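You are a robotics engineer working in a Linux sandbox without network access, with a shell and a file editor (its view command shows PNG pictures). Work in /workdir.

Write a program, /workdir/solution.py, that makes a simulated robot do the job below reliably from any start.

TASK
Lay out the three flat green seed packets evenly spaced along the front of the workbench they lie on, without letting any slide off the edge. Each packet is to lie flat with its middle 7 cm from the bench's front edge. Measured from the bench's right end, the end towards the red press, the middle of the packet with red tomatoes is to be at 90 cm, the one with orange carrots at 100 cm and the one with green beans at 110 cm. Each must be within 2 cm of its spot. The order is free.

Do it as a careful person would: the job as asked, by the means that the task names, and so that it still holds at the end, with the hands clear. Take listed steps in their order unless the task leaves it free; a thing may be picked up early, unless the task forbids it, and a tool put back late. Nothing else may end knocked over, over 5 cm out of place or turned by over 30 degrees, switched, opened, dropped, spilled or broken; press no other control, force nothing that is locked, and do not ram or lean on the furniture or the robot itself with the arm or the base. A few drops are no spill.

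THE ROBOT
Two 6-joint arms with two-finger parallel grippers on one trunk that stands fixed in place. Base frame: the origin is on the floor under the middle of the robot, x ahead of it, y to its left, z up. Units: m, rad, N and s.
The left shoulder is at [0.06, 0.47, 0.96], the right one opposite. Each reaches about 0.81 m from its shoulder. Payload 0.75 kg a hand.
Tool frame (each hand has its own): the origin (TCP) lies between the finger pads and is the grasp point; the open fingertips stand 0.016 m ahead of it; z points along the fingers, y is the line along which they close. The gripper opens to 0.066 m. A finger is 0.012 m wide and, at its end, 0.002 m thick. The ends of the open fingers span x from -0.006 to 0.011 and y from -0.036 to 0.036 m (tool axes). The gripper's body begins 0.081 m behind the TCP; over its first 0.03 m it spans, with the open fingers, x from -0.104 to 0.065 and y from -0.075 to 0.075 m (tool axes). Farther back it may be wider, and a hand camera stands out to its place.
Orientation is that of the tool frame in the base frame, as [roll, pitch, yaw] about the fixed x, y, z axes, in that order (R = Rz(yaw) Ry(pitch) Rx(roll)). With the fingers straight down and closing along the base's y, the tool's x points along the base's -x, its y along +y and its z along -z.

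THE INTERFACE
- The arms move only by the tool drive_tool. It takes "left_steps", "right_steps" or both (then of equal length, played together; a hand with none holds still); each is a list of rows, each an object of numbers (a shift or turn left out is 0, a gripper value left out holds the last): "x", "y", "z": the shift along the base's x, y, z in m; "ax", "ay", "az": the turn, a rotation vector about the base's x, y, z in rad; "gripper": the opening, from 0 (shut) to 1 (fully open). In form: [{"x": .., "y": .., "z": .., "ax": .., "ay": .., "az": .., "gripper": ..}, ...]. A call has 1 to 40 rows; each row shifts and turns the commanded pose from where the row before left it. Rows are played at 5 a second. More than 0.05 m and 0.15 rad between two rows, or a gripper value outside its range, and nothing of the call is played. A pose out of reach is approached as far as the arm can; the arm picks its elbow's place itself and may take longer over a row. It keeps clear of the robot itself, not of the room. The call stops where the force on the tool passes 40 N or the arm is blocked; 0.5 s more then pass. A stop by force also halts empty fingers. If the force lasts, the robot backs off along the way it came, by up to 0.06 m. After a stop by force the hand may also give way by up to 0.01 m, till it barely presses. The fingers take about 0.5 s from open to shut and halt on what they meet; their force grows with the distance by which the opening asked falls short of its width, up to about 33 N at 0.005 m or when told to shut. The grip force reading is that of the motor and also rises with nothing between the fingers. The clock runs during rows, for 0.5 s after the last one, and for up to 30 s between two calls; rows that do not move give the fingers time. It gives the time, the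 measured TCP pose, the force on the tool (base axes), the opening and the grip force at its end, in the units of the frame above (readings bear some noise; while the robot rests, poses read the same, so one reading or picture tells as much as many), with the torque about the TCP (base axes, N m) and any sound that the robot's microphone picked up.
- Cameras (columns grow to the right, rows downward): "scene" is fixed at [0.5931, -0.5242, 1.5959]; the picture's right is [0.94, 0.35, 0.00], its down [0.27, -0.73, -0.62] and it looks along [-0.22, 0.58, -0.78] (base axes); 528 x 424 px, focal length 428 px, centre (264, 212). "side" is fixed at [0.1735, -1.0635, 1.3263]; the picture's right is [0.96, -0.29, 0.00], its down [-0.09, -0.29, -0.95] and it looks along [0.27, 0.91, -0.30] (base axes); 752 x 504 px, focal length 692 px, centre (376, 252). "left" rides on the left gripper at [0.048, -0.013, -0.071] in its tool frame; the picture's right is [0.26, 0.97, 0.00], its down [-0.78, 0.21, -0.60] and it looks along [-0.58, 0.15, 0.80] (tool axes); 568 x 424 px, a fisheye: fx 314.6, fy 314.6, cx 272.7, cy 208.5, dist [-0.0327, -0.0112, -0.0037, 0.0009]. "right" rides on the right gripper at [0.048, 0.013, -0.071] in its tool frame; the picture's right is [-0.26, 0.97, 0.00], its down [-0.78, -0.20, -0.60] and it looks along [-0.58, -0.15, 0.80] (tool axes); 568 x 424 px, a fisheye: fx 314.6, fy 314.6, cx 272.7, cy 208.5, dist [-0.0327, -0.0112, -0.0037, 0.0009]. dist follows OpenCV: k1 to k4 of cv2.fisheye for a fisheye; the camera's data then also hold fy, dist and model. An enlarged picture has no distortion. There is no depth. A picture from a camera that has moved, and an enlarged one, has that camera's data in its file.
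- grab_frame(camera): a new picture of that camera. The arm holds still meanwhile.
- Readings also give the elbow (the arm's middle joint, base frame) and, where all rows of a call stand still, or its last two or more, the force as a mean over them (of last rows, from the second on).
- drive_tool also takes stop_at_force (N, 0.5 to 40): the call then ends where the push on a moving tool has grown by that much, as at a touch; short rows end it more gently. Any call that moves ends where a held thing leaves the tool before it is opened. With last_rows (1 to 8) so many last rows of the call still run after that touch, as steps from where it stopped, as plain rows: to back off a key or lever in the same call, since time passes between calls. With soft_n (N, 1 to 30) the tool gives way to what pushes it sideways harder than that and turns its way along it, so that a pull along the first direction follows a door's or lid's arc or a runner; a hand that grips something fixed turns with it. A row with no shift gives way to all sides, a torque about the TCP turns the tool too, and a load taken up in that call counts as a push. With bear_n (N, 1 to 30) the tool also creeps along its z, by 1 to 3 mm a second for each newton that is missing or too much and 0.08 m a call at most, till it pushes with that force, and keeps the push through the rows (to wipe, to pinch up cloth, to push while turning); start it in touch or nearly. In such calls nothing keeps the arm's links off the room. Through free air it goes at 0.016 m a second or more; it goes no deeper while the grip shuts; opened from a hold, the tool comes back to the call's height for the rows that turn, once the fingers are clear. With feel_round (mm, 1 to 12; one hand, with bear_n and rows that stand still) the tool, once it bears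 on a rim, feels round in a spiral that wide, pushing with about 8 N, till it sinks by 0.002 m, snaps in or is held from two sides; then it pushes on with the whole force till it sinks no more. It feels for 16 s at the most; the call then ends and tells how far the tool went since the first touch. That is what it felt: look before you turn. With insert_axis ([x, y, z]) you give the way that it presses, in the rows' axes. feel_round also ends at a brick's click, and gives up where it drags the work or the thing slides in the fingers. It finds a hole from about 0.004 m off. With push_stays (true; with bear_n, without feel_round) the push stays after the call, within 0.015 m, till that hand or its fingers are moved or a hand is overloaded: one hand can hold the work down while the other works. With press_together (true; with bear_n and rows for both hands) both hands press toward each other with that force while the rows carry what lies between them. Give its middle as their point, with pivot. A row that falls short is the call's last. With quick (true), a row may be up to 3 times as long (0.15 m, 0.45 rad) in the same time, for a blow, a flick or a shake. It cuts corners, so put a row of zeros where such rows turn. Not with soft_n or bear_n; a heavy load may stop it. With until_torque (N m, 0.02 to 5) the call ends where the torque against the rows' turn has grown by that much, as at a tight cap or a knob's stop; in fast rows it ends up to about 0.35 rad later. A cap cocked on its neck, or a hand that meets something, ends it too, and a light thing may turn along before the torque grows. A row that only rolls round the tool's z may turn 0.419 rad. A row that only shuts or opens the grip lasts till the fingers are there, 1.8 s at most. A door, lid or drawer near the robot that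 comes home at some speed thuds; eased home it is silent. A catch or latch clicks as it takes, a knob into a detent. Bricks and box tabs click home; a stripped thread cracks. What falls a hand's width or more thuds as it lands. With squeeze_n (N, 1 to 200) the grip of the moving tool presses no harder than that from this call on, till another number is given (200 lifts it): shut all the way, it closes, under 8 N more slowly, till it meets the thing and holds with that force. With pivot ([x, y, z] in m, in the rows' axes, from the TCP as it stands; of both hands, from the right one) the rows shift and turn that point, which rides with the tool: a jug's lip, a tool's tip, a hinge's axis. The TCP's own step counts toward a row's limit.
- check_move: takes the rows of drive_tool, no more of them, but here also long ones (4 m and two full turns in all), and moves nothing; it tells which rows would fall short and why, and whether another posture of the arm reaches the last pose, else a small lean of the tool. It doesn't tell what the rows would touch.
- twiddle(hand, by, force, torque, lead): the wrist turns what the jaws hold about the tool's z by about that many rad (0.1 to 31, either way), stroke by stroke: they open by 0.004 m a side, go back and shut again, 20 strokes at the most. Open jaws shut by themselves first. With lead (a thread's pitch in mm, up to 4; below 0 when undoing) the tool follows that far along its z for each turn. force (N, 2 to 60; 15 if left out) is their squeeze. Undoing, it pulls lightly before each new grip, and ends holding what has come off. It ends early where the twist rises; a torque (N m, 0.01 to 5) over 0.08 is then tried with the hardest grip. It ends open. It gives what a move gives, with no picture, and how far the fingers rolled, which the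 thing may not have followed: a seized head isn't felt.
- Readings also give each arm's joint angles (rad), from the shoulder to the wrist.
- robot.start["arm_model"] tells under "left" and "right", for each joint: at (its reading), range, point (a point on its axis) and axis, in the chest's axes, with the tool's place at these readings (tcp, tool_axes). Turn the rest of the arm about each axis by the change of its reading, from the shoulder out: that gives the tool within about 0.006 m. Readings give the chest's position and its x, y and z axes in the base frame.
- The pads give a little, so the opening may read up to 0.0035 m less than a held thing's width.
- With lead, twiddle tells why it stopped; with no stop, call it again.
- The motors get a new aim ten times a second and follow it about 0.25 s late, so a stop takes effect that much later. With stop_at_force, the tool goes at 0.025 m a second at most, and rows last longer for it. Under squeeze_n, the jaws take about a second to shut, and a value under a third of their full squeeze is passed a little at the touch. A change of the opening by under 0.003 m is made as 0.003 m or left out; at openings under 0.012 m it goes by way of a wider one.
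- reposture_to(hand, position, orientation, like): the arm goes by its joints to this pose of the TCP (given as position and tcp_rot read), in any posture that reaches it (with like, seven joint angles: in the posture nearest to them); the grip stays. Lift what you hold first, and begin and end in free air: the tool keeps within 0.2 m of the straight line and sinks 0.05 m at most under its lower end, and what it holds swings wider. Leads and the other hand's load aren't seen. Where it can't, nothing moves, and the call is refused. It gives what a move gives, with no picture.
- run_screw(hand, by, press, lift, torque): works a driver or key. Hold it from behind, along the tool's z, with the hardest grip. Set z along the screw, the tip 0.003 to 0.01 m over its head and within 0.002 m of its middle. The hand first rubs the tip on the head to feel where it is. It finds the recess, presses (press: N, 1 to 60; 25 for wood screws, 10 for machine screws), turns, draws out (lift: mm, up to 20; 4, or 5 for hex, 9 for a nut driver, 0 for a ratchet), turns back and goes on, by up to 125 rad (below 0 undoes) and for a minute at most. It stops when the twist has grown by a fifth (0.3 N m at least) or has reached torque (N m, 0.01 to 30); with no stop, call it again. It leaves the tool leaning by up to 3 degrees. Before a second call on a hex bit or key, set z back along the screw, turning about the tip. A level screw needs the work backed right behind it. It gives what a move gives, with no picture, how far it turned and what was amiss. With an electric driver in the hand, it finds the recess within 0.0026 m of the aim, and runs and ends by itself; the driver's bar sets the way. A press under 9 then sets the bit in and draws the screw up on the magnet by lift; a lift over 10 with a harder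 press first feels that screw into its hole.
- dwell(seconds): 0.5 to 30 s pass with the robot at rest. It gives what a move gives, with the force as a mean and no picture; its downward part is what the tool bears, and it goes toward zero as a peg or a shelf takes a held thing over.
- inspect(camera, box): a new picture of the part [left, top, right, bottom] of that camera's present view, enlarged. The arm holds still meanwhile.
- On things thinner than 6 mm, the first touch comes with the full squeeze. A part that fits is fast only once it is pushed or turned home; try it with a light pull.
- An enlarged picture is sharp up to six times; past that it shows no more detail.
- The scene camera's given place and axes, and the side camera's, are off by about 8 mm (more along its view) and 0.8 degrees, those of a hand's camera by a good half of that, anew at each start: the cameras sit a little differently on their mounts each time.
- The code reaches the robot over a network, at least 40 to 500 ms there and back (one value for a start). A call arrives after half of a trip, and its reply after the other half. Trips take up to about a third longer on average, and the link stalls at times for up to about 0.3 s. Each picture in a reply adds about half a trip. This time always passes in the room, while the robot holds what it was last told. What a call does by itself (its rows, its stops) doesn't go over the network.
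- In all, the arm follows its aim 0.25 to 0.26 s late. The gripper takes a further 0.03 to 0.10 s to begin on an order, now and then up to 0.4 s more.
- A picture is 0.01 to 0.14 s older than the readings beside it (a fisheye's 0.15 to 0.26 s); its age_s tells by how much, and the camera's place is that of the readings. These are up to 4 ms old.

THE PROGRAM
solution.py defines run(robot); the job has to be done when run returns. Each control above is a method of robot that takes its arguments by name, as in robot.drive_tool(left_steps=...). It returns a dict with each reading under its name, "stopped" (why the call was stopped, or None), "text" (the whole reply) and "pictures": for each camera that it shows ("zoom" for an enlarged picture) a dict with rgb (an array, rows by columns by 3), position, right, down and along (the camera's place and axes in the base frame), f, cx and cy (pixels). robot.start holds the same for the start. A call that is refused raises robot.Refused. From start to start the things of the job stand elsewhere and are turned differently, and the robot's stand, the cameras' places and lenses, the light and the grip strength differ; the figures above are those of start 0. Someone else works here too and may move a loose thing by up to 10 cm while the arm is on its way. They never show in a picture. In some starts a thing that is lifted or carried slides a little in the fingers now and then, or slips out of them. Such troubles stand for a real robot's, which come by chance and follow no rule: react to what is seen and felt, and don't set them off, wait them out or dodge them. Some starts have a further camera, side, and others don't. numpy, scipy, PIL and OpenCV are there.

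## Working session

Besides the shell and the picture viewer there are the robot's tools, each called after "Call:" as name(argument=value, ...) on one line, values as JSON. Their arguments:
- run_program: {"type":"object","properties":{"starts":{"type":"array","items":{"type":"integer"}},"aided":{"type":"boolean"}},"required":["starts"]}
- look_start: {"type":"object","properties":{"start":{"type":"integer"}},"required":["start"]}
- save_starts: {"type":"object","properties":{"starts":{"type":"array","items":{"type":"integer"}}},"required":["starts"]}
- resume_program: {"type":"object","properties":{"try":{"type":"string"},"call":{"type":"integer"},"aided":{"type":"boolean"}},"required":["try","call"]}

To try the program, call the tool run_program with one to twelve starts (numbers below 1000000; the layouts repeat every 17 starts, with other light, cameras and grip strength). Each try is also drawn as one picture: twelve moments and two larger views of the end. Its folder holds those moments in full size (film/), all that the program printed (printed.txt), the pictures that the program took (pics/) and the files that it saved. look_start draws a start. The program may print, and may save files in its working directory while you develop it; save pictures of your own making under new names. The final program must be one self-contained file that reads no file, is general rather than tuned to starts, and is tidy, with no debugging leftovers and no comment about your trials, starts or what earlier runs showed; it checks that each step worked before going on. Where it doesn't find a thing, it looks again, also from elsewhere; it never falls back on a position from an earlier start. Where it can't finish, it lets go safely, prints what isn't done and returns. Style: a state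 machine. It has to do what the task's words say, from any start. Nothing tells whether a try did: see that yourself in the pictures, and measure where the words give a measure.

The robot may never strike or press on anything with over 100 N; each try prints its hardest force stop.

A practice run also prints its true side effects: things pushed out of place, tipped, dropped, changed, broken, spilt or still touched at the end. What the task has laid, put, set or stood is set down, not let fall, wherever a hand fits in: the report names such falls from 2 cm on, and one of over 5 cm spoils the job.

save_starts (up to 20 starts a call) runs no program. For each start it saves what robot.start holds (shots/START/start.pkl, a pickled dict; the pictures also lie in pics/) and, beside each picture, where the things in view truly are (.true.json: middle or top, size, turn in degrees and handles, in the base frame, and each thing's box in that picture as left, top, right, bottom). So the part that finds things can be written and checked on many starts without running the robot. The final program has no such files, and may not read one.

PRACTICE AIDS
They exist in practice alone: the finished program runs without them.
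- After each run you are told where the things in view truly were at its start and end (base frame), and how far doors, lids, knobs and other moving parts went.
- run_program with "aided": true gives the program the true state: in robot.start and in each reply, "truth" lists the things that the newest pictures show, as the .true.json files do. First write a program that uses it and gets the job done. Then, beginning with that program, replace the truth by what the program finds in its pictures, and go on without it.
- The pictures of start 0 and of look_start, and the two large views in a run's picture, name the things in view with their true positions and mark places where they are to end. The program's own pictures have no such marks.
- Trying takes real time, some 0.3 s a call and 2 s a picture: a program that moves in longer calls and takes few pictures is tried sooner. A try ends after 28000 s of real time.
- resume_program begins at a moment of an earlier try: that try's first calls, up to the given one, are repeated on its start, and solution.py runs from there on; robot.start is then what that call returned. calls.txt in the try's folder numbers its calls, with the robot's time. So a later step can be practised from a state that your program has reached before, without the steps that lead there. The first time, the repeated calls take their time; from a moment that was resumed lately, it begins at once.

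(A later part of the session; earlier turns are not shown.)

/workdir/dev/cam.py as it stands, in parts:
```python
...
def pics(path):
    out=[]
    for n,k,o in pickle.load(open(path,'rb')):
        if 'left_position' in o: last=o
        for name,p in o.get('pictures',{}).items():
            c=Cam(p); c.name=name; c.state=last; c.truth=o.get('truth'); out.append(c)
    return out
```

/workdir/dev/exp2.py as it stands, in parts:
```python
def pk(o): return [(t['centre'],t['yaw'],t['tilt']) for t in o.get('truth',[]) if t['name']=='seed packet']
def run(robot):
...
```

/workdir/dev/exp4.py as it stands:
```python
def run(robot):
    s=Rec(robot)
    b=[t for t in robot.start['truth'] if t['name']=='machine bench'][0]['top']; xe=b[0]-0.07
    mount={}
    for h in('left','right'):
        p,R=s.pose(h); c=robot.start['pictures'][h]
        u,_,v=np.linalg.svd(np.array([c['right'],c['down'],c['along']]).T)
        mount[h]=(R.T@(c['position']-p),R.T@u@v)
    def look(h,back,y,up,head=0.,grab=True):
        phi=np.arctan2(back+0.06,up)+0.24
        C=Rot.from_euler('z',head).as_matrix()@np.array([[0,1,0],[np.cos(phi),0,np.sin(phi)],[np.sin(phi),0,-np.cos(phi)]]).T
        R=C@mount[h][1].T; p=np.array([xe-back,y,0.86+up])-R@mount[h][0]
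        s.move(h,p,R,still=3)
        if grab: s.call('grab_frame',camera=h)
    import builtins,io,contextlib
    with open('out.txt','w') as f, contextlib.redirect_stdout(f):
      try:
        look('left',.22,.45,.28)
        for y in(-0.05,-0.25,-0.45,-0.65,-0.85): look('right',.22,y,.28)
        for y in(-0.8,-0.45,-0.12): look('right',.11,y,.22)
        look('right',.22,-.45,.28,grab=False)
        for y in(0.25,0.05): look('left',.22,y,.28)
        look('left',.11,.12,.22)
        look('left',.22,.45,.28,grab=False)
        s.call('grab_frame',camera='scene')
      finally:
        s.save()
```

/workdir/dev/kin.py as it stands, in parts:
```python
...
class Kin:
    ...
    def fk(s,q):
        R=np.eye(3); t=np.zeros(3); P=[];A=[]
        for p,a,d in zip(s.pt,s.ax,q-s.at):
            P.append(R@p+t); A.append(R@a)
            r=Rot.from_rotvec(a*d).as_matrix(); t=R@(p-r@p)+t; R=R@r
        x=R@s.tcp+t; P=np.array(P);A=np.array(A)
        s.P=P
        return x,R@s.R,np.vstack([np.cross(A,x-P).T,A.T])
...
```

View /tmp/s.png

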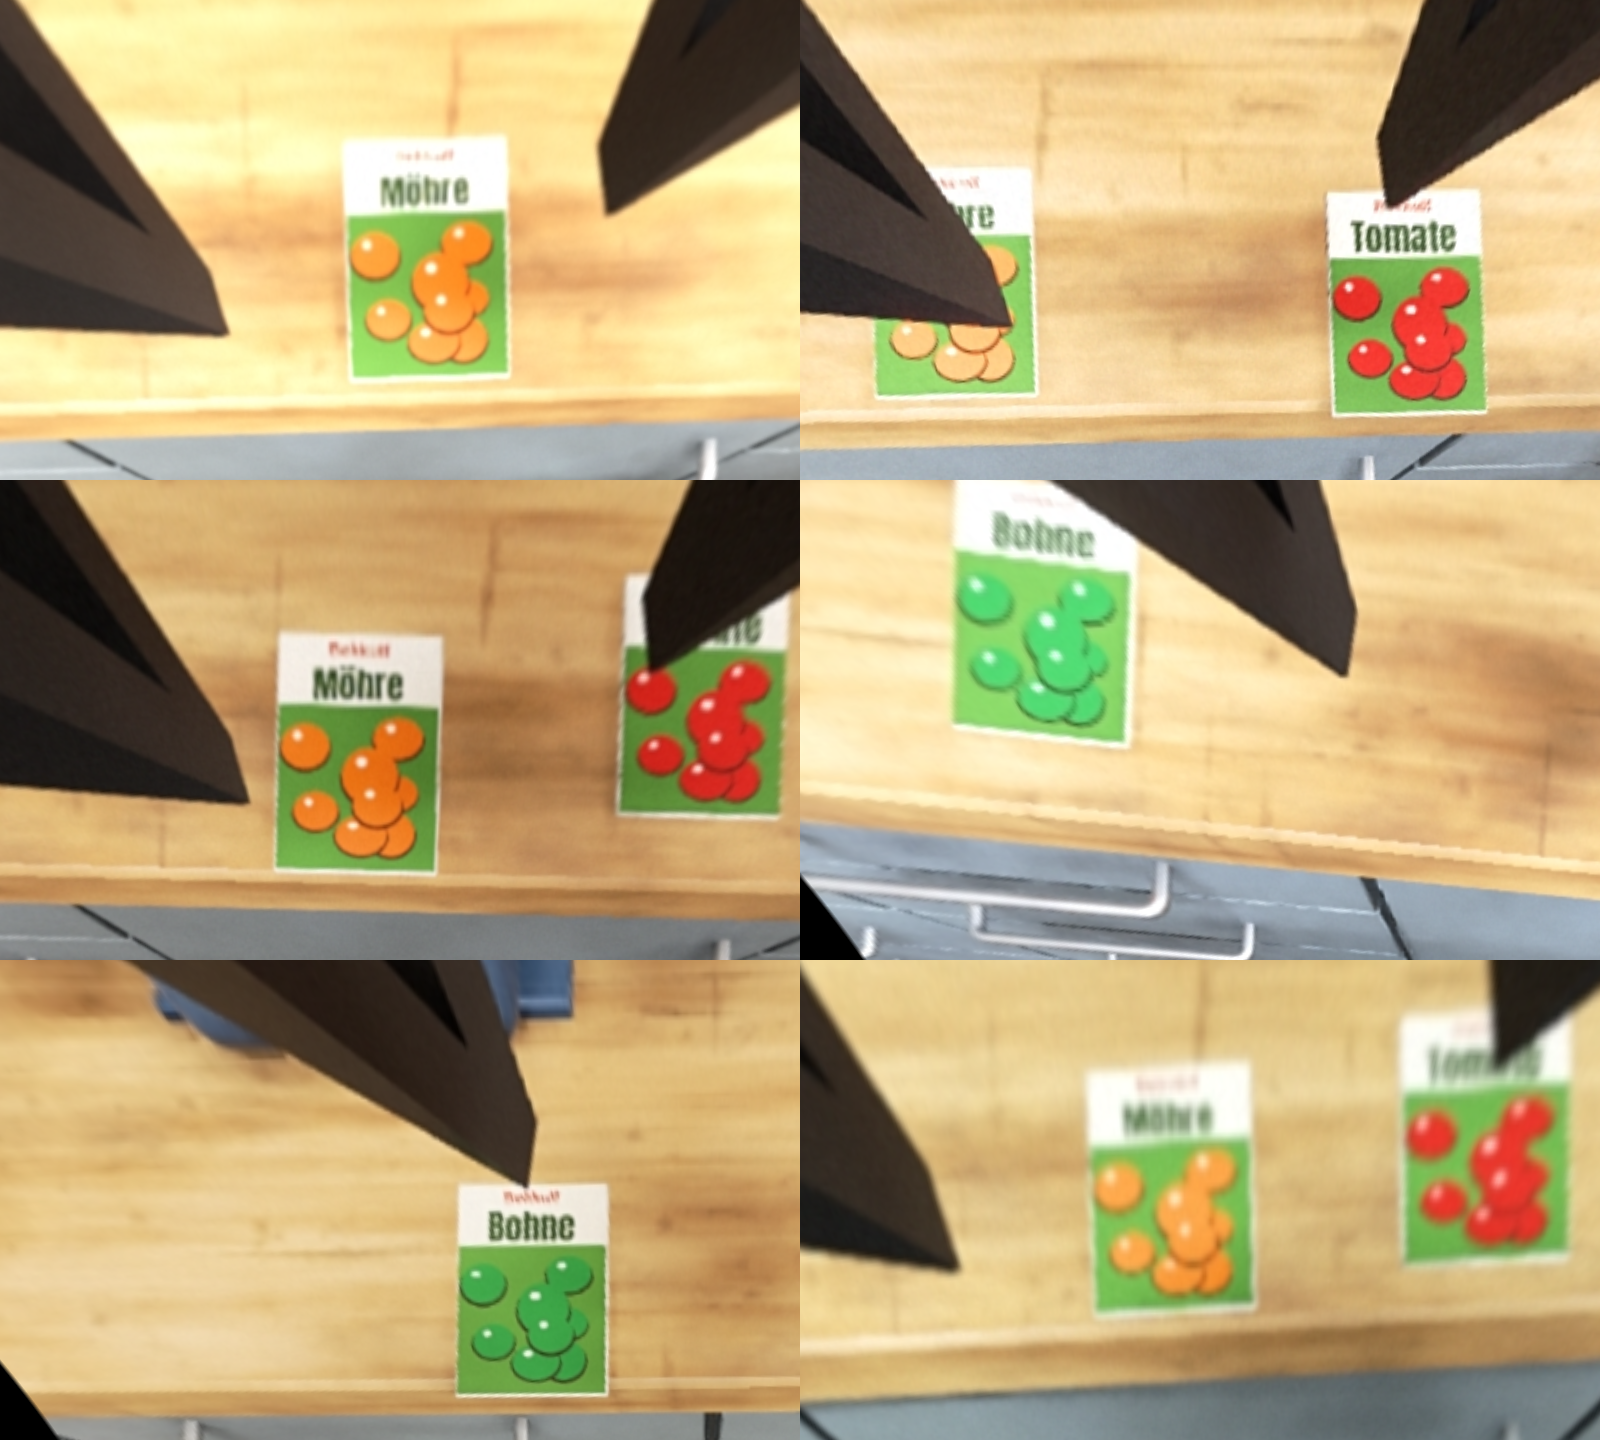

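```bash
cd /workdir; cat > dev/vision.py <<'E'
import itertools
from collections import namedtuple

import cv2
import numpy as np
from scipy.optimize import least_squares
from scipy.spatial.transform import Rotation

# A packet in its own axes: x runs from the picture towards the white label.
PACKET_HALF = np.array([0.0575, 0.040])
PACKET_THICKNESS = 0.002
FIELD_MIDDLE = -0.0163
FIELD_HALF = np.array([0.0392, 0.038])

GRAIN_PIXEL = 0.00125
PATCH = (28, 48)

Packet = namedtuple("Packet", "kind middle turn doubt")
Ties = namedtuple("Ties", "a b rays_a rays_b")


def turned(vector):
    return Rotation.from_rotvec(vector).as_matrix()


def turned_flat(angle):
    return np.array([[np.cos(angle), -np.sin(angle)], [np.sin(angle), np.cos(angle)]])


def unit(vectors):
    return vectors / np.linalg.norm(vectors, axis=-1, keepdims=True)


class Bench:
    """The bench's axes: x from the front edge inwards, y from the right end, z from the top."""

    def __init__(self, origin, yaw=0.0, thickness=0.04):
        self.origin = np.array(origin, float)
        self.yaw = yaw
        self.thickness = thickness
        self.axes = turned([0, 0, yaw])

    def to_base(self, points):
        return np.asarray(points) @ self.axes.T + self.origin

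    def from_base(self, points):
        return (np.asarray(points) - self.origin) @ self.axes


class View:
    """A hand camera's picture, with the pose that was read and the pose that is worked out."""

    def __init__(self, hand, picture):
        self.hand = hand
        self.rgb = np.asarray(picture["rgb"], np.float32)
        self.focal = np.array([picture["f"], picture.get("fy", picture["f"])])
        self.centre = np.array([picture["cx"], picture["cy"]])
        self.dist = np.asarray(picture["dist"])
        axes = np.array([picture["right"], picture["down"], picture["along"]]).T
        self.read_axes = Rotation.from_matrix(axes).as_matrix()
        self.read_place = np.array(picture["position"], float)
        self.error = np.zeros(6)
        self.front = np.zeros((0, 3))
        self.end = np.zeros((0, 3))

    def pose(self, error=None):
        error = self.error if error is None else error
        return self.read_place + self.read_axes @ error[:3], self.read_axes @ turned(error[3:])

    def rays_to(self, points):
        """Directions, in the camera's axes, to points of the base frame."""
        place, axes = self.pose()
        return unit((points - place) @ axes)

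    def sample(self, points):
        """The colours at points of the base frame, and which of them the picture shows."""
        rays = self.rays_to(points)
        off_axis = np.hypot(rays[..., 0], rays[..., 1]) + 1e-12
        angle = np.arctan2(off_axis, rays[..., 2])
        radius = angle * np.polyval([*self.dist[::-1], 1.0], angle**2)
        pixels = rays[..., :2] * (radius / off_axis)[..., None] * self.focal + self.centre
        size = np.array(self.rgb.shape[1::-1])
        seen = (angle < 0.95) & np.all((pixels > 2) & (pixels < size - 3), axis=-1)
        colours = cv2.remap(self.rgb, pixels.astype(np.float32), None, cv2.INTER_LINEAR)
        return colours * seen[..., None], seen


class TopView:
    """A view as seen from straight above: rows run along the bench's x, columns along its y."""

    def __init__(self, view, bench, depths, reach, pixel, height=0.0):
        self.view, self.bench, self.pixel, self.height = view, bench, pixel, height
        self.eye = bench.from_base(view.pose()[0])
        self.first = np.round(np.array([depths[0], self.eye[1] - reach]) / pixel).astype(int)
        shape = (round((depths[1] - depths[0]) / pixel), round(2 * reach / pixel))
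        self.rgb, self.seen = view.sample(self.points(np.stack(np.indices(shape), -1)))

    def places(self, cells):
        return (cells + self.first) * self.pixel

    def points(self, cells):
        flat = self.places(cells)
        return self.bench.to_base(np.concatenate([flat, np.full_like(flat[..., :1], self.height)], -1))

    def rays(self, cells):
        return self.view.rays_to(self.points(cells))


def is_wood(rgb):
    red, green, blue = np.moveaxis(cv2.GaussianBlur(rgb, (0, 0), 1.0), -1, 0)
    warmth = red - blue
    return (red > 70) & (warmth > 0.1 * red) & (green - blue > 0.4 * warmth) & (green < red + 4)


def disc(radius):
    return cv2.getStructuringElement(cv2.MORPH_ELLIPSE, (2 * radius + 1,) * 2)


def board_mask(top):
    """The largest stretch of bare wood in a top view."""
    wood = cv2.morphologyEx(is_wood(top.rgb).astype(np.uint8), cv2.MORPH_OPEN, disc(2))
    count, labels, stats, _ = cv2.connectedComponentsWithStats(wood)
    if count < 2:
        return wood > 0
    areas = stats[:, cv2.CC_STAT_AREA] * top.pixel**2
    return (labels > 0) & (areas[labels] > 0.003)


def border_cells(board, seen, red, slope_limit=0.35):
    """Cells on the straight line along which the board begins, coming down the columns."""
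    columns = np.flatnonzero(board.any(0))
    rows = board.argmax(0)[columns]
    inside = (rows > 8) & (rows < board.shape[0] - 8)
    rows, columns = rows[inside], columns[inside]
    inside = seen[rows - 8, columns]
    rows, columns = rows[inside], columns[inside]
    if len(rows) < 20:
        return np.zeros((0, 2))
    near = rows[:, None] + np.arange(-5, 6)
    rise = np.maximum(np.diff(red[near, columns[:, None]], axis=1), 0)
    rise = np.maximum(rise - 0.5 * rise.max(1, keepdims=True), 0) + 1e-9
    rows = (rise * (near[:, 1:] - 0.5)).sum(1) / rise.sum(1)
    best = np.zeros(len(rows), bool)
    picks = np.linspace(0, len(rows) - 1, 24).astype(int)
    for i, j in itertools.combinations(np.unique(picks), 2):
        slope = (rows[j] - rows[i]) / (columns[j] - columns[i])
        fits = np.abs(rows[i] + slope * (columns - columns[i]) - rows) < 1.5
        if abs(slope) < slope_limit and fits.sum() > best.sum():
            best = fits
    return np.stack([rows, columns], -1)[best]


def thinned(cells, count):
    return np.array([part.mean(0) for part in np.array_split(cells, count)])


def find_front(view, bench, depths):
    """Rays to the lower edge of the board's front."""
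    top = TopView(view, bench, depths, 0.45, 0.0015)
    cells = border_cells(board_mask(top), top.seen, top.rgb[..., 0])
    if len(cells) * top.pixel < 0.15:
        return np.zeros((0, 3))
    return top.rays(thinned(cells, 12))


def find_end(view, bench):
    """Rays to the board's right end, if it lies near by and to the right of the camera."""
    top = TopView(view, bench, (0.0, 0.16), 0.4, 0.0015)
    cells = border_cells(board_mask(top).T, top.seen.T, top.rgb[..., 0].T, 0.2)[:, ::-1]
    if len(cells) * top.pixel < 0.06:
        return np.zeros((0, 3))
    places = top.places(cells)
    if places[:, 0].min() > 0.04 or places[:, 1].mean() > top.eye[1] - 0.02:
        return np.zeros((0, 3))
    return top.rays(thinned(cells, 6))


def grain(view, bench, depths):
    """A top view with the fine pattern of the bare wood."""
    top = TopView(view, bench, depths, 0.45, GRAIN_PIXEL)
    top.bare = cv2.erode(board_mask(top).astype(np.float32), disc(4))
    shade = np.log(top.rgb[..., 1] + top.rgb[..., 2] + 30) * top.bare

    def smooth(sigma):
        return cv2.GaussianBlur(shade, (0, 0), sigma) / (cv2.GaussianBlur(top.bare, (0, 0), sigma) + 1e-6)

    top.pattern = (smooth(1.1) - smooth(4.5)) * top.bare
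    return top


def peak_offset(scores):
    """Where the top of a 3 x 3 patch of scores lies, from its middle."""
    slope = np.array([scores[2, 1] - scores[0, 1], scores[1, 2] - scores[1, 0]]) / 2
    cross = (scores[2, 2] + scores[0, 0] - scores[2, 0] - scores[0, 2]) / 4
    bend = np.array([[scores[2, 1] + scores[0, 1] - 2 * scores[1, 1], cross],
                     [cross, scores[1, 2] + scores[1, 0] - 2 * scores[1, 1]]])
    return np.clip(-np.linalg.lstsq(bend, slope, rcond=None)[0], -1, 1)


def tie(a, b, search):
    """Spots of grain that two top views share, sought up to `search` (x, y) apart."""
    size = np.array(PATCH)
    margin = np.round(np.array(search) / GRAIN_PIXEL).astype(int)
    pad = [(m + s, m + s) for m, s in zip(margin, size)]
    pattern, bare = np.pad(b.pattern, pad), np.pad(b.bare, pad)

    def cut(image, corner, extent):
        return image[corner[0]:corner[0] + extent[0], corner[1]:corner[1] + extent[1]]

    pairs = []
    for corner in itertools.product(*(range(0, n - s, s * 2 // 3) for n, s in zip(a.bare.shape, size))):
        window = corner + a.first - b.first + size
        if window.min() < 0 or np.any(window + size + 2 * margin > pattern.shape):
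            continue
        if cut(a.bare, corner, size).mean() < 0.95 or cut(bare, window, size + 2 * margin).sum() < size.prod():
            continue
        scores = cv2.matchTemplate(cut(pattern, window, size + 2 * margin) + 1e-4,
                                   cut(a.pattern, corner, size), cv2.TM_CCORR_NORMED)
        peak = np.array(np.unravel_index(scores.argmax(), scores.shape))
        if scores.max() < 0.55 or peak.min() == 0 or np.any(peak == 2 * margin):
            continue
        if cut(bare, window + peak, size).mean() < 0.95:
            continue
        shift = peak + peak_offset(cut(scores, peak - 1, (3, 3)))
        pairs.append([corner + (size - 1) / 2, window + shift - margin - size + (size - 1) / 2])
    if len(pairs) < 8:
        return None
    cells_a, cells_b = np.array(pairs).transpose(1, 0, 2).copy()
    warp, agree = cv2.estimateAffine2D(cells_a, cells_b, ransacReprojThreshold=3.0)
    if warp is None or agree.sum() < 8 or np.abs(warp[:, :2] - np.eye(2)).max() > 0.25:
        return None
    agree = agree.ravel() > 0
    return Ties(a.view, b.view, a.rays(cells_a[agree]), b.rays(cells_b[agree]))


def greenness(rgb):
    red, green, blue = np.moveaxis(rgb, -1, 0)
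    return np.clip((green - np.maximum(red, blue) - 4) / (green + 25) * 7, 0, 1)


def whiteness(rgb):
    return np.clip((rgb.min(-1) / (rgb.max(-1) + 25) - 0.62) * 7, 0, 1)


def packet_kernels(turn, pixel):
    """Weights that reward green round the rim of the field, none outside it, and a white label."""
    half = int(0.075 / pixel)
    x, y = np.moveaxis((np.stack(np.indices((2 * half + 1,) * 2), -1) - half) * pixel @ turned_flat(turn), -1, 0)
    outside = np.maximum(np.abs(x - FIELD_MIDDLE) - FIELD_HALF[0], np.abs(y) - FIELD_HALF[1])
    rim = (outside < 0) & (outside > -0.007)
    halo = (outside > 0.001) & (outside < 0.005)
    label = (x > FIELD_MIDDLE + FIELD_HALF[0]) & (x < PACKET_HALF[0]) & (np.abs(y) < FIELD_HALF[1])
    return (rim / rim.sum() - halo / halo.sum()).astype(np.float32), (label / label.sum()).astype(np.float32)


def fit_field(colours_at, middle, turn):
    """Fit the green field's four sides; gives the packet's middle and turn, and the share of each side found."""
    along = np.linspace(-0.85, 0.85, 18)
    normals = np.repeat([[1, 0], [-1, 0], [0, 1], [0, -1]], len(along), axis=0)
    spots = (normals + np.abs(normals[:, ::-1]) * np.tile(along, 4)[:, None]) * FIELD_HALF + [FIELD_MIDDLE, 0]
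    levers = normals[:, 1] * spots[:, 0] - normals[:, 0] * spots[:, 1]
    model = np.column_stack([normals, levers, np.abs(normals)])
    for span in (0.010, 0.005, 0.004):
        steps = np.linspace(-span, span, 41)
        probes = spots[:, None] + normals[:, None] * steps[:, None]
        rgb = colours_at(middle + probes @ turned_flat(turn).T)
        drop = np.maximum(-np.diff(greenness(rgb), axis=1), 0) * (rgb[:, 1:].max(-1) > 70)
        found = drop.sum(1) > 0.4
        if found.sum() < 20:
            return None
        misses = (drop * (steps[1:] + steps[:-1]) / 2).sum(1) / (drop.sum(1) + 1e-9)
        weights = found.astype(float)
        for _ in range(6):
            fix = np.linalg.lstsq(np.vstack([model * weights[:, None], np.diag([0, 0, 0, 0.5, 0.5])]),
                                  np.r_[misses * weights, np.zeros(5)], rcond=None)[0]
            left = np.abs(misses - model @ fix)
            weights = found / (1 + (left / 0.001) ** 2)
        middle, turn = middle + turned_flat(turn) @ fix[:2], turn + fix[2]
    return middle, turn, (found & (left < 0.0015)).reshape(4, -1).mean(1), fix[3:]


def packet_kind(colours_at, middle, turn):
    """Which vegetable a packet shows, by the hues in its field."""
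    grid = np.stack(np.meshgrid(*np.linspace(-0.8, 0.8, 25) * FIELD_HALF[:, None]), -1) + [FIELD_MIDDLE, 0]
    hue, saturation, value = np.moveaxis(
        cv2.cvtColor(colours_at(middle + grid @ turned_flat(turn).T) / 255, cv2.COLOR_RGB2HSV), -1, 0)
    hue = (hue[(saturation > 0.25) & (value > 0.15)] + 60) % 360 - 60
    warm = hue[hue < 55]
    if len(warm) < 0.15 * len(hue):
        return "beans"
    return "tomatoes" if np.median(warm) < 14 else "carrots"


def find_packets(view, bench):
    """The packets whose green field a view shows, in the bench's axes."""
    top = TopView(view, bench, (-0.10, 0.36), 0.5, 0.002, PACKET_THICKNESS)
    green, white = greenness(top.rgb), whiteness(top.rgb)
    turns = np.radians(np.arange(-180, 180, 10))
    scores = []
    for turn in turns:
        field, label = packet_kernels(turn, top.pixel)
        scores.append(cv2.filter2D(green, -1, field) + 0.4 * cv2.filter2D(white, -1, label))
    best, best_turn = np.max(scores, 0), turns[np.argmax(scores, 0)]

    def colours_at(places):
        heights = np.full_like(places[..., :1], PACKET_THICKNESS)
        return view.sample(bench.to_base(np.concatenate([places, heights], -1)))[0]

    packets = []
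    while best.max() > 0.55:
        cell = np.unravel_index(best.argmax(), best.shape)
        score = best.max()
        cv2.circle(best, (int(cell[1]), int(cell[0])), round(0.06 / top.pixel), 0, -1)
        fit = fit_field(colours_at, top.places(np.array(cell)), best_turn[cell])
        if fit is None:
            continue
        middle, turn, shares, growth = fit
        DEBUG.append((score, middle, turn, shares, growth))
        if shares.min() > 0.4 and np.abs(growth).max() < 0.005:
            doubt = np.linalg.norm(np.r_[middle, 0] - top.eye) ** 2 / top.eye[2] / shares.mean()
            packets.append(Packet(packet_kind(colours_at, middle, turn), middle, turn, doubt))
    return packets


DEBUG = []


def on_top(place, axes, rays, height):
    directions = rays @ axes.T
    return place + directions * ((height - place[2]) / directions[:, 2:])


def tie_misses(ties, pose_a, pose_b, height):
    """By what angles the spots seen in one view miss where the other sees them."""
    spots = (on_top(*pose_a, ties.rays_a, height) + on_top(*pose_b, ties.rays_b, height)) / 2
    parts = []
    for (place, axes), rays in ((pose_a, ties.rays_a), (pose_b, ties.rays_b)):
        miss = unit(spots - place) - rays @ axes.T
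        parts.append((miss * [1.0, 0.5, 1.0]).ravel())
    return np.concatenate(parts) / 0.002


def edge_misses(view, pose, bench):
    """By what angles the rays of a view miss the bench's front and end."""
    place, axes = pose
    parts = []
    for rays, point, direction in ((view.front, [0, 0, -bench.thickness], 1), (view.end, [0, 0, 0], 0)):
        normal = unit(np.cross(bench.to_base(point) - place, bench.axes[:, direction]))
        parts.append(rays @ axes.T @ normal)
    return np.concatenate(parts) / 0.002


def softened(misses):
    """Misses rescaled so that least squares gives outliers little weight."""
    return np.sign(misses) * np.sqrt(2 * np.log1p(misses**2 / 2))


HAND_DOUBT = np.array([0.005] * 3 + [0.05] * 3)
POSE_DOUBT = np.array([0.004] * 3 + [0.025] * 3)


def adjust(views, all_ties, bench, robust=True):
    """Work out the views' poses and the bench so that grain, edges and readings agree best."""
    index = {view: i for i, view in enumerate(views)}
    hands = np.array([view.hand == "left" for view in views], int)

    def unpack(x):
        return Bench(x[:3], x[3], x[4]), x[5:17].reshape(2, 6), x[17:].reshape(-1, 6)

    def misses(x):
        trial, common, errors = unpack(x)
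        poses = [view.pose(error) for view, error in zip(views, errors)]
        seen = [edge_misses(view, pose, trial) for view, pose in zip(views, poses)]
        seen += [tie_misses(t, poses[index[t.a]], poses[index[t.b]], trial.origin[2]) for t in all_ties]
        seen = np.concatenate(seen)
        return np.concatenate([softened(seen) if robust else seen, (common / HAND_DOUBT).ravel(),
                               ((errors - common[hands]) / POSE_DOUBT).ravel(),
                               (x[:5] - begin[:5]) / [0.2, 0.5, 0.1, 0.3, 0.02]])

    begin = np.r_[bench.origin, bench.yaw, bench.thickness, np.zeros(12), *(view.error for view in views)]
    result = least_squares(misses, begin, x_scale="jac", ftol=1e-5, max_nfev=30)
    bench, _, errors = unpack(result.x)
    for view, error in zip(views, errors):
        view.error = error
    return bench
E
cat > dev/load.py <<'E'
import pickle,glob,numpy as np
from vision import *
def load(run):
    L=pickle.load(open(f'runs/{run}/log.pkl','rb')); views=[]
    for n,k,o in L[1:]:
        if 'left_position' in o: last=o
        for name,p in o.get('pictures',{}).items():
            if name in('left','right'):
                v=View(name,p); v.state=last; views.append(v)
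    T=L[0][2]['truth']; top=[t['top'] for t in T if t['name']=='machine bench'][0]
    org=np.array([top[0]-.07,top[1]-1,top[2]])
    P=sorted([np.array(t['centre'])[:2]-org[:2] for t in T if t['name']=='seed packet'],key=lambda p:p[1])
    return views,org,dict(zip(('tomatoes','carrots','beans'),P)),L[0][2]
def survey(views,verbose=False):
    b=Bench([0.5,-0.9,0.86])
    for v in views: v.front=find_front(v,b,(-0.2,0.2))
    b=adjust(views,[],b,False)
    for search in((0.012,0.08),(0.006,0.015)):
        G=[grain(v,b,(0.012,0.30)) for v in views]
        T=[t for a,c in itertools.combinations(G,2) if abs(a.eye[1]-c.eye[1])<0.48 for t in[tie(a,c,search)] if t]
        for v in views:
            v.front=find_front(v,b,(-0.1,0.05)); v.end=find_end(v,b)
        ends=[on_top(*v.pose(),v.end,b.origin[2]) for v in views if len(v.end)]
        if verbose: print([(views.index(t.a),views.index(t.b),len(t.rays_a)) for t in T],[round(e[:,1].mean(),3) for e in ends],[len(v.front) for v in views])
        b=Bench(b.to_base([0,np.median(b.from_base(np.vstack(ends))[:,1]),0]),b.yaw,b.thickness)
        b=adjust(views,T,b,False); b=adjust(views,T,b)
    return b,T
E
cat > /tmp/a.py <<'E'
import sys,time; sys.path.insert(0,'dev')
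from load import *
import vision
np.set_printoptions(precision=1,suppress=True,linewidth=200)
for run in sys.argv[1:]:
    views,org,P,st=load(run); t=time.time()
    b,T=survey(views,True)
    print(run,'origin err',(b.origin-org)*1e3,'yaw',round(np.degrees(b.yaw),2),'thick',round(b.thickness,4),'t',round(time.time()-t,1),'rms',np.sqrt(np.mean(np.concatenate([tie_misses(t,t.a.pose(),t.b.pose(),b.origin[2]) for t in T])**2)))
    for v in views:
        vision.DEBUG.clear()
        ps=find_packets(v,b)
        print('  ',v.hand[0],np.round(v.read_place*100),v.read_axes@v.error[:3]*1e3,np.degrees(v.error[3:]),[(p.kind[0],*np.round((p.middle-P[p.kind])*1e3,1).tolist(),round(float(np.degrees(p.turn)),1)) for p in ps],len(vision.DEBUG))
E
python3 /tmp/a.py 006_start4 006_start6
```

```text
[(0, 9, 29), (0, 10, 25), (0, 11, 29), (1, 2, 22), (1, 3, 11), (1, 7, 11), (1, 8, 39), (1, 10, 35), (1, 11, 17), (2, 3, 22), (2, 4, 14), (2, 7, 20), (2, 8, 27), (3, 4, 56), (3, 5, 22), (3, 6, 22), (3, 7, 66), (3, 8, 9), (4, 5, 28), (4, 6, 30), (4, 7, 32), (5, 6, 32), (6, 7, 9), (7, 8, 8), (9, 10, 41), (9, 11, 46), (10, 11, 69)] [np.float64(-1.036), np.float64(-1.035)] [12, 12, 12, 12, 12, 12, 12, 12, 12, 12, 12, 12]
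[(0, 9, 36), (0, 10, 34), (0, 11, 30), (1, 2, 24), (1, 3, 11), (1, 7, 11), (1, 8, 41), (1, 9, 9), (1, 10, 55), (1, 11, 27), (2, 3, 28), (2, 4, 19), (2, 7, 23), (2, 8, 31), (2, 10, 9), (3, 4, 57), (3, 5, 24), (3, 6, 23), (3, 7, 66), (4, 5, 30), (4, 6, 31), (4, 7, 36), (5, 6, 35), (5, 7, 10), (6, 7, 8), (8, 10, 26), (8, 11, 9), (9, 10, 45), (9, 11, 46), (10, 11, 71)] [np.float64(-1.026), np.float64(-1.027), np.float64(-1.026)] [12, 12, 12, 12, 12, 12, 12, 12, 12, 12, 12, 12]
006_start4 origin err [-3.1 -5.7 -6.2] yaw -0.03 thick 0.0361 t 4.9 rms 0.162614736574638
   l [ 26.  45. 115.] [-3.4  3.7  2.3] [-1.5  0.6  1. ] [] 1
   r [ 26.  -5. 114.] [ 5.5 -3.3 -0.9] [ 2.  -1.5  0.6] [('c', 0.3, 4.9, -0.2), ('t', 0.4, 3.1, -0.3)] 3
   r [ 26. -25. 114.] [ 3.7 -3.7 -0.9] [ 2.2 -1.3  1.1] [('t', 0.8, 3.1, -0.1)] 2
   r [ 26. -45. 114.] [ 2.4 -0.5 -2.4] [ 1.8 -0.3  2. ] [('t', 0.5, 3.1, -0.1)] 1
   r [ 26. -65. 114.] [ 4.   0.4 -1.5] [0.5 0.4 2.3] [] 0
   r [ 26. -85. 114.] [ 4.1 -1.8 -1.3] [-0.2  0.7  2.1] [] 0
   r [ 37. -80. 108.] [ 4.2 -1.5 -2. ] [0.4 0.4 2.3] [] 0
   r [ 37. -45. 108.] [ 3.1 -2.1 -2.3] [ 1.8 -0.2  2.1] [] 1
   r [ 37. -12. 108.] [ 5.  -3.2 -2.7] [ 2.  -1.3  1.1] [('c', 0.1, 5.0, -0.1), ('t', -0.1, 3.8, -0.1)] 3
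   l [ 26.  25. 115.] [-4.3  3.5  1.3] [-1.7 -0.4  0.4] [('b', 0.3, 7.1, 0.0)] 2
   l [ 26.   5. 114.] [-5.   0.4  2.4] [-1.6 -0.4  0.1] [('b', 0.7, 6.6, 0.0)] 2
   l [ 37.  12. 109.] [-3.4  0.9  1.8] [-1.7 -0.2  0.4] [('b', 0.4, 6.6, -0.1)] 2
[(0, 9, 21), (0, 10, 19), (0, 11, 15), (1, 2, 38), (1, 3, 33), (1, 7, 34), (1, 8, 65), (1, 10, 33), (2, 3, 57), (2, 4, 21), (2, 7, 42), (2, 8, 39), (3, 4, 46), (3, 5, 13), (3, 6, 15), (3, 7, 74), (3, 8, 20), (4, 5, 16), (4, 6, 16), (4, 7, 27), (5, 6, 19), (7, 8, 21), (8, 10, 17), (9, 10, 23), (9, 11, 35), (10, 11, 40)] [np.float64(-0.905), np.float64(-0.918), np.float64(-0.912)] [12, 12, 12, 12, 12, 12, 12, 12, 12, 12, 12, 12]
[(0, 9, 30), (0, 10, 25), (0, 11, 28), (1, 2, 40), (1, 3, 39), (1, 7, 32), (1, 8, 67), (1, 9, 12), (1, 10, 34), (1, 11, 26), (2, 3, 57), (2, 4, 23), (2, 7, 44), (2, 8, 39), (2, 10, 9), (3, 4, 49), (3, 5, 16), (3, 6, 16), (3, 7, 82), (3, 8, 31), (4, 5, 16), (4, 6, 15), (4, 7, 33), (5, 6, 25), (7, 8, 25), (8, 10, 22), (8, 11, 12), (9, 10, 28), (9, 11, 43), (10, 11, 51)] [np.float64(-0.923), np.float64(-0.925), np.float64(-0.924), np.float64(-0.206)] [12, 12, 12, 12, 12, 12, 12, 12, 12, 12, 12, 12]
006_start6 origin err [-0.7 -3.8 -6.1] yaw -0.12 thick 0.0357 t 10.0 rms 0.15679508085538213
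   l [ 26.  45. 114.] [-3.1  0.8  4.2] [ 0.1  0.4 -6.1] [('b', 0.6, 1.7, -0.0), ('c', 0.4, 1.2, 0.0)] 2
   r [ 26.  -5. 114.] [ 3.9 -2.1 -3.2] [-0.5 -2.6  0.5] [('c', 0.4, 1.0, 0.0), ('t', 0.4, 0.0, -0.1)] 5
   r [ 26. -25. 114.] [ 3.9 -3.1 -3.3] [-0.3 -2.4  0.3] [('t', 0.7, 0.1, -0.2)] 2
   r [ 26. -45. 114.] [ 2.5 -3.8 -3. ] [ 0.8 -2.1  0.3] [] 1
   r [ 26. -65. 114.] [ 1.6 -1.2 -3.1] [ 1.3 -1.5  0.8] [] 1
   r [ 26. -85. 114.] [ 2.5 -1.2 -4.7] [ 1.2 -1.1  1.2] [] 0
   r [ 37. -80. 108.] [ 2.4 -2.1 -3.3] [ 1.4 -1.4  0.9] [] 1
   r [ 37. -45. 108.] [ 3.  -3.5 -4.3] [ 0.7 -2.   0.2] [] 1
   r [ 37. -12. 108.] [ 3.7 -2.3 -4.3] [-0.2 -2.5  0.2] [('t', 0.2, 0.1, 0.0)] 4
   l [ 26.  25. 114.] [-5.3  2.6  4.1] [ 2.6  1.2 -5.2] [('b', 0.5, 1.8, -0.1)] 2
   l [ 26.   5. 114.] [-3.   3.4  4.6] [ 3.2  1.3 -4. ] [('b', 0.4, 1.8, -0.1), ('c', 0.6, 0.8, 0.1)] 4
   l [ 37.  12. 109.] [-1.5  3.5  5.3] [ 2.6  1.  -5.2] [('b', 0.3, 1.8, -0.1)] 2
```

```bash
cd /workdir; cat > /tmp/a.py <<'E'
import sys,time; sys.path.insert(0,'dev')
from load import *
import vision
np.set_printoptions(precision=1,suppress=True,linewidth=220)
out={}
for run in sorted(glob.glob('runs/00[56]_*')):
    run=run[5:]
    views,org,P,st=load(run); t=time.time()
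    b,T=survey(views)
    for v in views:
        if len(v.end) and abs(b.from_base(on_top(*v.pose(),v.end,b.origin[2]))[:,1].mean())>0.01: v.end=v.end[:0]
    b=adjust(views,T,b)
    vision.DEBUG.clear()
    ps=[p for v in views for p in find_packets(v,b)]
    e={k:np.mean([p.middle-P[k] for p in ps if p.kind==k],0)*1e3 for k in P}
    sc=np.mean([p.middle[1]/P[p.kind][1] for p in ps])
    gr=np.median([d[4] for d in vision.DEBUG if d[3].min()>.4],0)*1e3
    print(run,'org',(b.origin-org)*1e3,'yaw %.2f th %.4f'%(np.degrees(b.yaw),b.thickness),*e.values(),'scale %.4f'%sc,'grow',np.round(gr/FIELD_HALF,1),'n',len(ps))
    rec=[]
    for v in views:
        p,R=v.pose(); pt=b.from_base(p)/sc+org; Rt=b.axes.T@R
        rec.append((v.hand,v.read_place,v.read_axes,pt,Rt,v.state))
    out[run]=(rec,st['arm_model'],st['chest position'])
pickle.dump(out,open('/tmp/poses.pkl','wb'))
for run in list(out)[3:7]:
    print(run)
    for h,p,R,pt,Rt,s in out[run][0]:
        dR=Rt@R.T; tcp=np.array(s[h+'_position'])
        print('  ',h[0],np.round(p*100),'cam',(pt-p)*1e3,'rot',np.degrees(Rotation.from_matrix(dR).as_rotvec()),'tcp',(pt+dR@(tcp-p)-tcp)*1e3)
E
python3 /tmp/a.py
```

```text
005_start0 org [-4.1 13.9  5.5] yaw 0.37 th 0.0373 [-1.7 -8.6] [ -8.2 -10.9] [ -1.6 -15.3] scale 0.9881 grow [12.1 21.6] n 15
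005_start2 org [-5.9 -2.2  2. ] yaw -0.24 th 0.0350 [ 0.4 -1.3] [ 0.4 -1.4] [-7.5 -1.9] scale 0.9983 grow [18.6 24.2] n 14
005_start3 org [-6.1 73.4 -2.1] yaw -0.43 th 0.0361 [  0.4 -78.4] [  0.7 -77.3] [  0.4 -75.4] scale 0.9148 grow [23.9 26.5] n 13
006_start1 org [ 5.2 -0.7 -1.8] yaw 0.05 th 0.0359 [ 0.3 -0.3] [ 0.3 -0.4] [-0.  -1.2] scale 0.9994 grow [17.9 22.6] n 11
006_start10 org [ 1.8 15.1 -2.4] yaw 0.02 th 0.0347 [-10.8 -13. ] [  0.  -14.1] [  0.2 -17.8] scale 0.9848 grow [4.9 9.3] n 9
006_start13 org [ 3.8 14.  -2.7] yaw -0.04 th 0.0351 [-0.5 -9.8] [ -0.1 -11.7] [ -0.5 -16. ] scale 0.9862 grow [6.  7.2] n 10
006_start4 org [-3.1 -5.7 -6.2] yaw -0.03 th 0.0361 [0.4 3.3] [0.2 4.9] [0.5 6.8] scale 1.0054 grow [ 8.9 21.2] n 9
006_start5 org [1.9 8.3 1.8] yaw 0.10 th 0.0359 [ 0.  -6.5] [ 0.  -7.6] [ -0.2 -10.1] scale 0.9912 grow [10.3 11.4] n 8
006_start6 org [-0.6 -3.9 -6.2] yaw -0.12 th 0.0357 [0.4 0.1] [0.4 1. ] [0.5 1.8] scale 1.0010 grow [15.7 25.2] n 10
006_start7 org [-2.  1.  1.] yaw 0.00 th 0.0360 [-0.1 -3.8] [-0.1 -4. ] [ 0.  -4.1] scale 0.9955 grow [18.3 25.2] n 9
006_start9 org [-4.5 -4.  -1.5] yaw -0.09 th 0.0361 [ 0.5 -0.6] [ 0.3 -0.1] [0.3 0.3] scale 0.9997 grow [12.5 16.1] n 8
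006_start1
   l [ 26.  45. 114.] cam [-5.1  4.9  0.9] rot [ 0.5 -1.3 -2.2] tcp [-4.1  2.6  2.6]
   r [ 26.  -5. 114.] cam [-2.1 -3.9  5.1] rot [ 1.8  2.4 -1.6] tcp [-4.2 -4.4  2. ]
   r [ 26. -25. 114.] cam [-4.8 -1.5  4. ] rot [ 2.5  2.  -2.2] tcp [-6.6 -2.1  1.4]
   r [ 26. -45. 114.] cam [-4.3  1.3  3.4] rot [ 3.3  0.3 -1.9] tcp [-4.5  1.7  3.1]
   r [ 26. -65. 114.] cam [-2.5  0.9  3.5] rot [ 2.5 -1.9 -1.9] tcp [-1.   0.5  5.9]
   r [ 26. -85. 114.] cam [-2.5 -3.1  3. ] rot [ 1.9 -2.4 -1.4] tcp [-0.6 -3.3  6.1]
   r [ 37. -80. 108.] cam [-3.6 -3.1  3.1] rot [ 2.4 -1.8 -2. ] tcp [-1.8 -3.1  5.2]
   r [ 37. -45. 108.] cam [-3.7 -1.   3.2] rot [ 3.2  0.1 -2.6] tcp [-3.9 -0.8  3.1]
   r [ 37. -12. 108.] cam [-2.8 -2.9  5. ] rot [ 2.3  1.9 -2.1] tcp [-4.7 -3.   2.8]
   l [ 26.  25. 114.] cam [-5.9  4.3 -0.4] rot [ 0.3 -1.2 -2.4] tcp [-5.   1.4  1.1]
   l [ 26.   5. 114.] cam [-7.   4.  -1.2] rot [ 0.3 -1.1 -2.5] tcp [-6.2  1.1  0.2]
   l [ 37.  12. 108.] cam [-6.3  4.5 -0.1] rot [ 0.  -1.2 -2.4] tcp [-5.2  1.7  1.3]
006_start10
   l [ 31.  45. 114.] cam [-3.3  0.6  4.9] rot [-0.3 -1.6  2.2] tcp [-1.9  3.1  6.9]
   r [ 31.  -5. 114.] cam [-6.3  5.8 10.5] rot [ 4.9  0.6 -1.8] tcp [-6.8  7.5  9.7]
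   r [ 31. -25. 114.] cam [-5.9  7.1  9.2] rot [ 5.  -0.5 -2.6] tcp [-5.4  8.   9.9]
   r [ 32. -45. 114.] cam [-2.7  1.8  9.5] rot [ 4.1 -2.8 -3.1] tcp [-0.4  1.1 13.1]
   r [ 31. -65. 114.] cam [-3.4 -5.3  8. ] rot [ 1.6 -3.9 -3.8] tcp [-0.4 -9.  13. ]
   r [ 31. -85. 114.] cam [-5.7 -9.2  6. ] rot [ 0.5 -3.7 -3.6] tcp [ -2.9 -13.5  10.7]
   r [ 42. -80. 108.] cam [-4.1 -6.5  5.6] rot [ 0.8 -3.7 -3.8] tcp [ -0.7 -10.2  10. ]
   r [ 42. -45. 107.] cam [-1.2 -0.3  8. ] rot [ 3.6 -2.8 -3.8] tcp [ 1.6 -1.2 11.3]
   r [ 42. -12. 108.] cam [-3.9  4.9  9.2] rot [ 4.8 -0.4 -2.8] tcp [-3.5  6.3  9.7]
   l [ 31.  25. 114.] cam [-4.1 -1.7  4.8] rot [-1.9 -1.7  1.6] tcp [-2.7 -1.1  7. ]
   l [ 31.   5. 114.] cam [-6.2 -5.6  5.3] rot [-2.3 -1.5  2. ] tcp [-4.9 -4.9  7.3]
   l [ 42.  12. 108.] cam [-4.8 -4.9  4. ] rot [-1.5 -1.8  2.2] tcp [-3.1 -3.8  6.1]
006_start13
   l [ 31.  45. 114.] cam [-5.8  5.4  3.1] rot [ 3.1  0.6 -0.6] tcp [-6.4  7.3  2.3]
   r [ 31.  -5. 114.] cam [-10.   -0.4   9.7] rot [ 1.2 -1.1  2.9] tcp [-9.3  4.2 11.1]
   r [ 31. -25. 114.] cam [-8.6 -1.6  9.8] rot [ 0.9 -1.4  2.8] tcp [-7.5  2.7 11.6]
   r [ 31. -45. 114.] cam [-7.  -6.2  9.3] rot [-0.2 -2.1  2.4] tcp [-5.4 -3.4 11.9]
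   r [ 31. -65. 114.] cam [-8.  -9.1  9.2] rot [-1.7 -1.6  1.8] tcp [-6.8 -8.3 11.2]
   r [ 31. -85. 114.] cam [ -8.6 -12.9   8.6] rot [-1.8 -1.1  1.8] tcp [ -7.7 -12.2   9.9]
   r [ 42. -80. 108.] cam [-6.5 -9.7  9.6] rot [-1.6 -1.3  2. ] tcp [-5.3 -8.9 11. ]
   r [ 42. -45. 108.] cam [-5.5 -5.9  8.7] rot [-0.  -2.1  2.4] tcp [-3.5 -3.2 11. ]
   r [ 42. -12. 108.] cam [-7.7 -1.3  8.8] rot [ 1.2 -1.5  2.6] tcp [-6.4  2.9 10.6]
   l [ 31.  25. 114.] cam [-4.8  3.5  3.5] rot [ 3.1 -1.8 -0.1] tcp [-3.4  5.8  5.7]
   l [ 31.   5. 114.] cam [-8.2  0.1  2.5] rot [ 2.4 -2.5  1. ] tcp [-6.2  3.2  5.7]
   l [ 42.  12. 108.] cam [-7.2  0.3  3.5] rot [ 3.1 -1.8  0.2] tcp [-5.5  3.4  5.6]
006_start4
   l [ 26.  45. 115.] cam [0.2 1.3 6.9] rot [ 1.1 -1.5 -0. ] tcp [1.4 2.2 8.9]
   r [ 26.  -5. 114.] cam [ 9.3 -2.9  3.8] rot [-0.3  2.  -1.6] tcp [ 7.6 -5.2  1.2]
   r [ 26. -25. 114.] cam [ 7.6 -2.2  3.8] rot [ 0.2  2.2 -1.7] tcp [ 5.6 -4.2  1. ]
   r [ 26. -45. 114.] cam [6.3 2.  2.3] rot [ 1.5  1.8 -1.3] tcp [4.8 1.7 0.1]
   r [ 26. -65. 114.] cam [8.  3.9 3.2] rot [ 2.2  0.5 -0.8] tcp [7.6 4.8 2.7]
   r [ 26. -85. 114.] cam [8.2 2.8 3.4] rot [ 2.2 -0.1 -0.5] tcp [8.4 4.  3.7]
   r [ 37. -80. 108.] cam [7.7 2.9 3. ] rot [ 2.1  0.4 -1.1] tcp [7.4 3.7 2.6]
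   r [ 37. -45. 108.] cam [6.4 0.5 2.7] rot [ 1.5  1.8 -1.5] tcp [4.6 0.3 0.7]
   r [ 37. -12. 108.] cam [ 8.2 -2.4  2.3] rot [ 0.1  2.  -1.6] tcp [ 6.1 -4.2  0. ]
   l [ 26.  25. 115.] cam [-0.7  2.2  5.9] rot [ 0.1 -1.7 -0.5] tcp [0.7 1.6 8.2]
   l [ 26.   5. 114.] cam [-1.3  0.2  7.1] rot [-0.1 -1.6 -0.3] tcp [-0.  -0.3  9.1]
   l [ 37.  12. 109.] cam [-0.3  0.4  6.8] rot [ 0.2 -1.7 -0.4] tcp [1.3 0.1 8.8]
```

```bash
cd /workdir; cat > /tmp/b.py <<'E'
import sys,pickle; sys.path.insert(0,'dev')
from kin import *
from scipy.optimize import least_squares
np.set_printoptions(precision=1,suppress=True,linewidth=220)
out=pickle.load(open('/tmp/poses.pkl','rb'))
for run,(rec,am,ch) in out.items():
    if run in('005_start3',): continue
    st={'arm_model':am,'chest position':ch}
    K={h:Kin(st,h) for h in('left','right')}
    A=[];b=[];pri=[]
    for h,p,R,pt,Rt,s in rec:
        q=np.array(s[h+'_joint angles'])[Kin.J]; x,Q,J=K[h].fk(q); ax=J[3:].T
        Jc=np.vstack([np.cross(ax,p-K[h].P).T,ax.T])
        M=np.zeros((6,6)); M[:3,:3]=R; M[3:,3:]=R
        row=np.zeros((6,25)); o=12*(h=='left'); row[:,o:o+6]=Jc; row[:,o+6:o+12]=M; row[:3,24]=p-[.5,-.9,.86]
        e=np.r_[pt-p,Rot.from_matrix(Rt@R.T).as_rotvec()]
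        w=np.array([1e3]*3+[1/.003]*3); A.append(row*w[:,None]); b.append(e*w)
    A=np.vstack(A); b=np.concatenate(b)
    sig=np.r_[np.tile(np.r_[[.01,.01,.01,.04,.04,.04],[.003]*3,[.008]*3],2),.05]
    x=np.linalg.lstsq(np.vstack([A,np.diag(1/sig)]),np.r_[b,np.zeros(25)],rcond=None)[0]
    r=(A@x-b).reshape(-1,6)
    print(run,'scale err ‰ %.1f'%(x[24]*1e3),'res mm',np.sqrt((r[:,:3]**2).mean(0)),'deg',np.round(np.degrees(.003*np.sqrt((r[:,3:]**2).mean(0)))*10)/10)
    for o in(0,12): print('      dq',np.degrees(x[o:o+6]),'mount',x[o+6:o+9]*1e3,np.degrees(x[o+9:o+12]))
E
python3 /tmp/b.py
```

```text
005_start0 scale err ‰ 0.0 res mm [0.7 1.3 0.7] deg [0.1 0.1 0. ]
      dq [-0.2  0.7  0.4  0.9 -0.9 -0.2] mount [-4.1  7.3  4.1] [-1.1 -0.2 -0. ]
      dq [ 0.4 -0.  -0.2 -3.   2.1  0.8] mount [-4.   2.5 11.5] [0.2 0.  0.1]
005_start2 scale err ‰ 0.5 res mm [0.3 0.6 0.7] deg [0.1 0.1 0. ]
      dq [ 0.2  0.7 -0.  -0.2  1.6  0. ] mount [5.5 5.7 3.5] [-0.8  0.3  0.1]
      dq [ 0.3 -0.   0.1 -1.3 -0.2  2.4] mount [ 1.3 -1.7  0.9] [-0.  -0.1 -0.2]
006_start1 scale err ‰ 2.6 res mm [0.4 0.6 0.7] deg [0.1 0.1 0.1]
      dq [-0.9 -0.3 -0.3  2.7  0.5  1.2] mount [-4.6 -1.  -1.4] [0.  0.  0.2]
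      dq [ 0.2  0.   0.1 -0.  -0.6 -2.1] mount [ 1.3 -3.  -4.5] [-0.8 -0.2 -0.1]
006_start10 scale err ‰ 5.5 res mm [0.3 0.7 1.2] deg [0.1 0.1 0.1]
      dq [-0.7  0.  -0.6  2.6 -2.4  2.7] mount [-6.  -1.5 -9.7] [0.  0.1 0.3]
      dq [ 0.6 -0.2 -0.1 -1.  -1.6  3. ] mount [-3.5 -1.4 -4.7] [ 0.3 -0.1 -0.2]
006_start13 scale err ‰ 5.6 res mm [0.2 0.6 0.6] deg [0.1 0.1 0.1]
      dq [ 0.1 -0.1 -0.2 -0.1 -1.7 -2.2] mount [ -6.7  -0.6 -11.8] [0.1 0.4 0.3]
      dq [ 1.3  0.1 -0.3 -3.4  1.4  0.8] mount [-4.3 -0.5 -2.4] [-0.4 -0.1  0. ]
006_start4 scale err ‰ 0.1 res mm [0.3 0.5 0.5] deg [0.1 0.1 0.1]
      dq [-0.4 -0.1 -0.1  1.2  1.6  0.9] mount [-0.5  7.5  7.4] [0.2 0.  0.1]
      dq [ 0.3 -0.3 -0.2 -0.8 -0.6 -0.1] mount [ 1.   2.7 -3. ] [-0.4  0.3  0.2]
006_start5 scale err ‰ 2.8 res mm [0.3 0.6 0.5] deg [0.1 0.1 0.1]
      dq [-0.1  0.1 -0.   0.5 -1.3 -4.1] mount [  0.1  -2.5 -10.7] [-0.2  0.  -0.2]
      dq [ 0.8  0.4  0.1 -2.9  0.7  0.5] mount [-3.7  1.7  4.8] [-0.3  0.2  0.2]
006_start6 scale err ‰ 4.7 res mm [0.3 0.5 0.5] deg [0.1 0.  0. ]
      dq [ 0.3 -0.1 -0.2 -1.1  1.2  1.8] mount [-2.5  2.5  5. ] [-0.  -0.5 -0.2]
      dq [-1.  -0.2 -0.4  3.8  0.6  3. ] mount [ 3.5  3.4 -4.5] [-0.1  0.1 -0.1]
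006_start7 scale err ‰ 2.1 res mm [0.2 0.5 0.8] deg [0.  0.  0.1]
      dq [-0.2 -0.3 -0.1  0.6 -1.   3.1] mount [-2.5 -1.5  2.2] [ 0.4 -0.2  0.1]
      dq [-0.2 -0.2  0.1  0.6  0.  -1.1] mount [ 1.2 -0.3  2.8] [ 0.1 -0.1 -0.1]
006_start9 scale err ‰ 4.1 res mm [0.2 0.6 0.5] deg [0.1 0.  0.1]
      dq [-0.4 -0.2  0.5  1.4  0.2 -1.7] mount [0.4 3.  7.6] [-0.2  0.  -0.1]
      dq [-0.8 -0.3 -0.   2.9 -0.1 -2.3] mount [1.6 3.1 0.2] [-0. -0.  0.]
```

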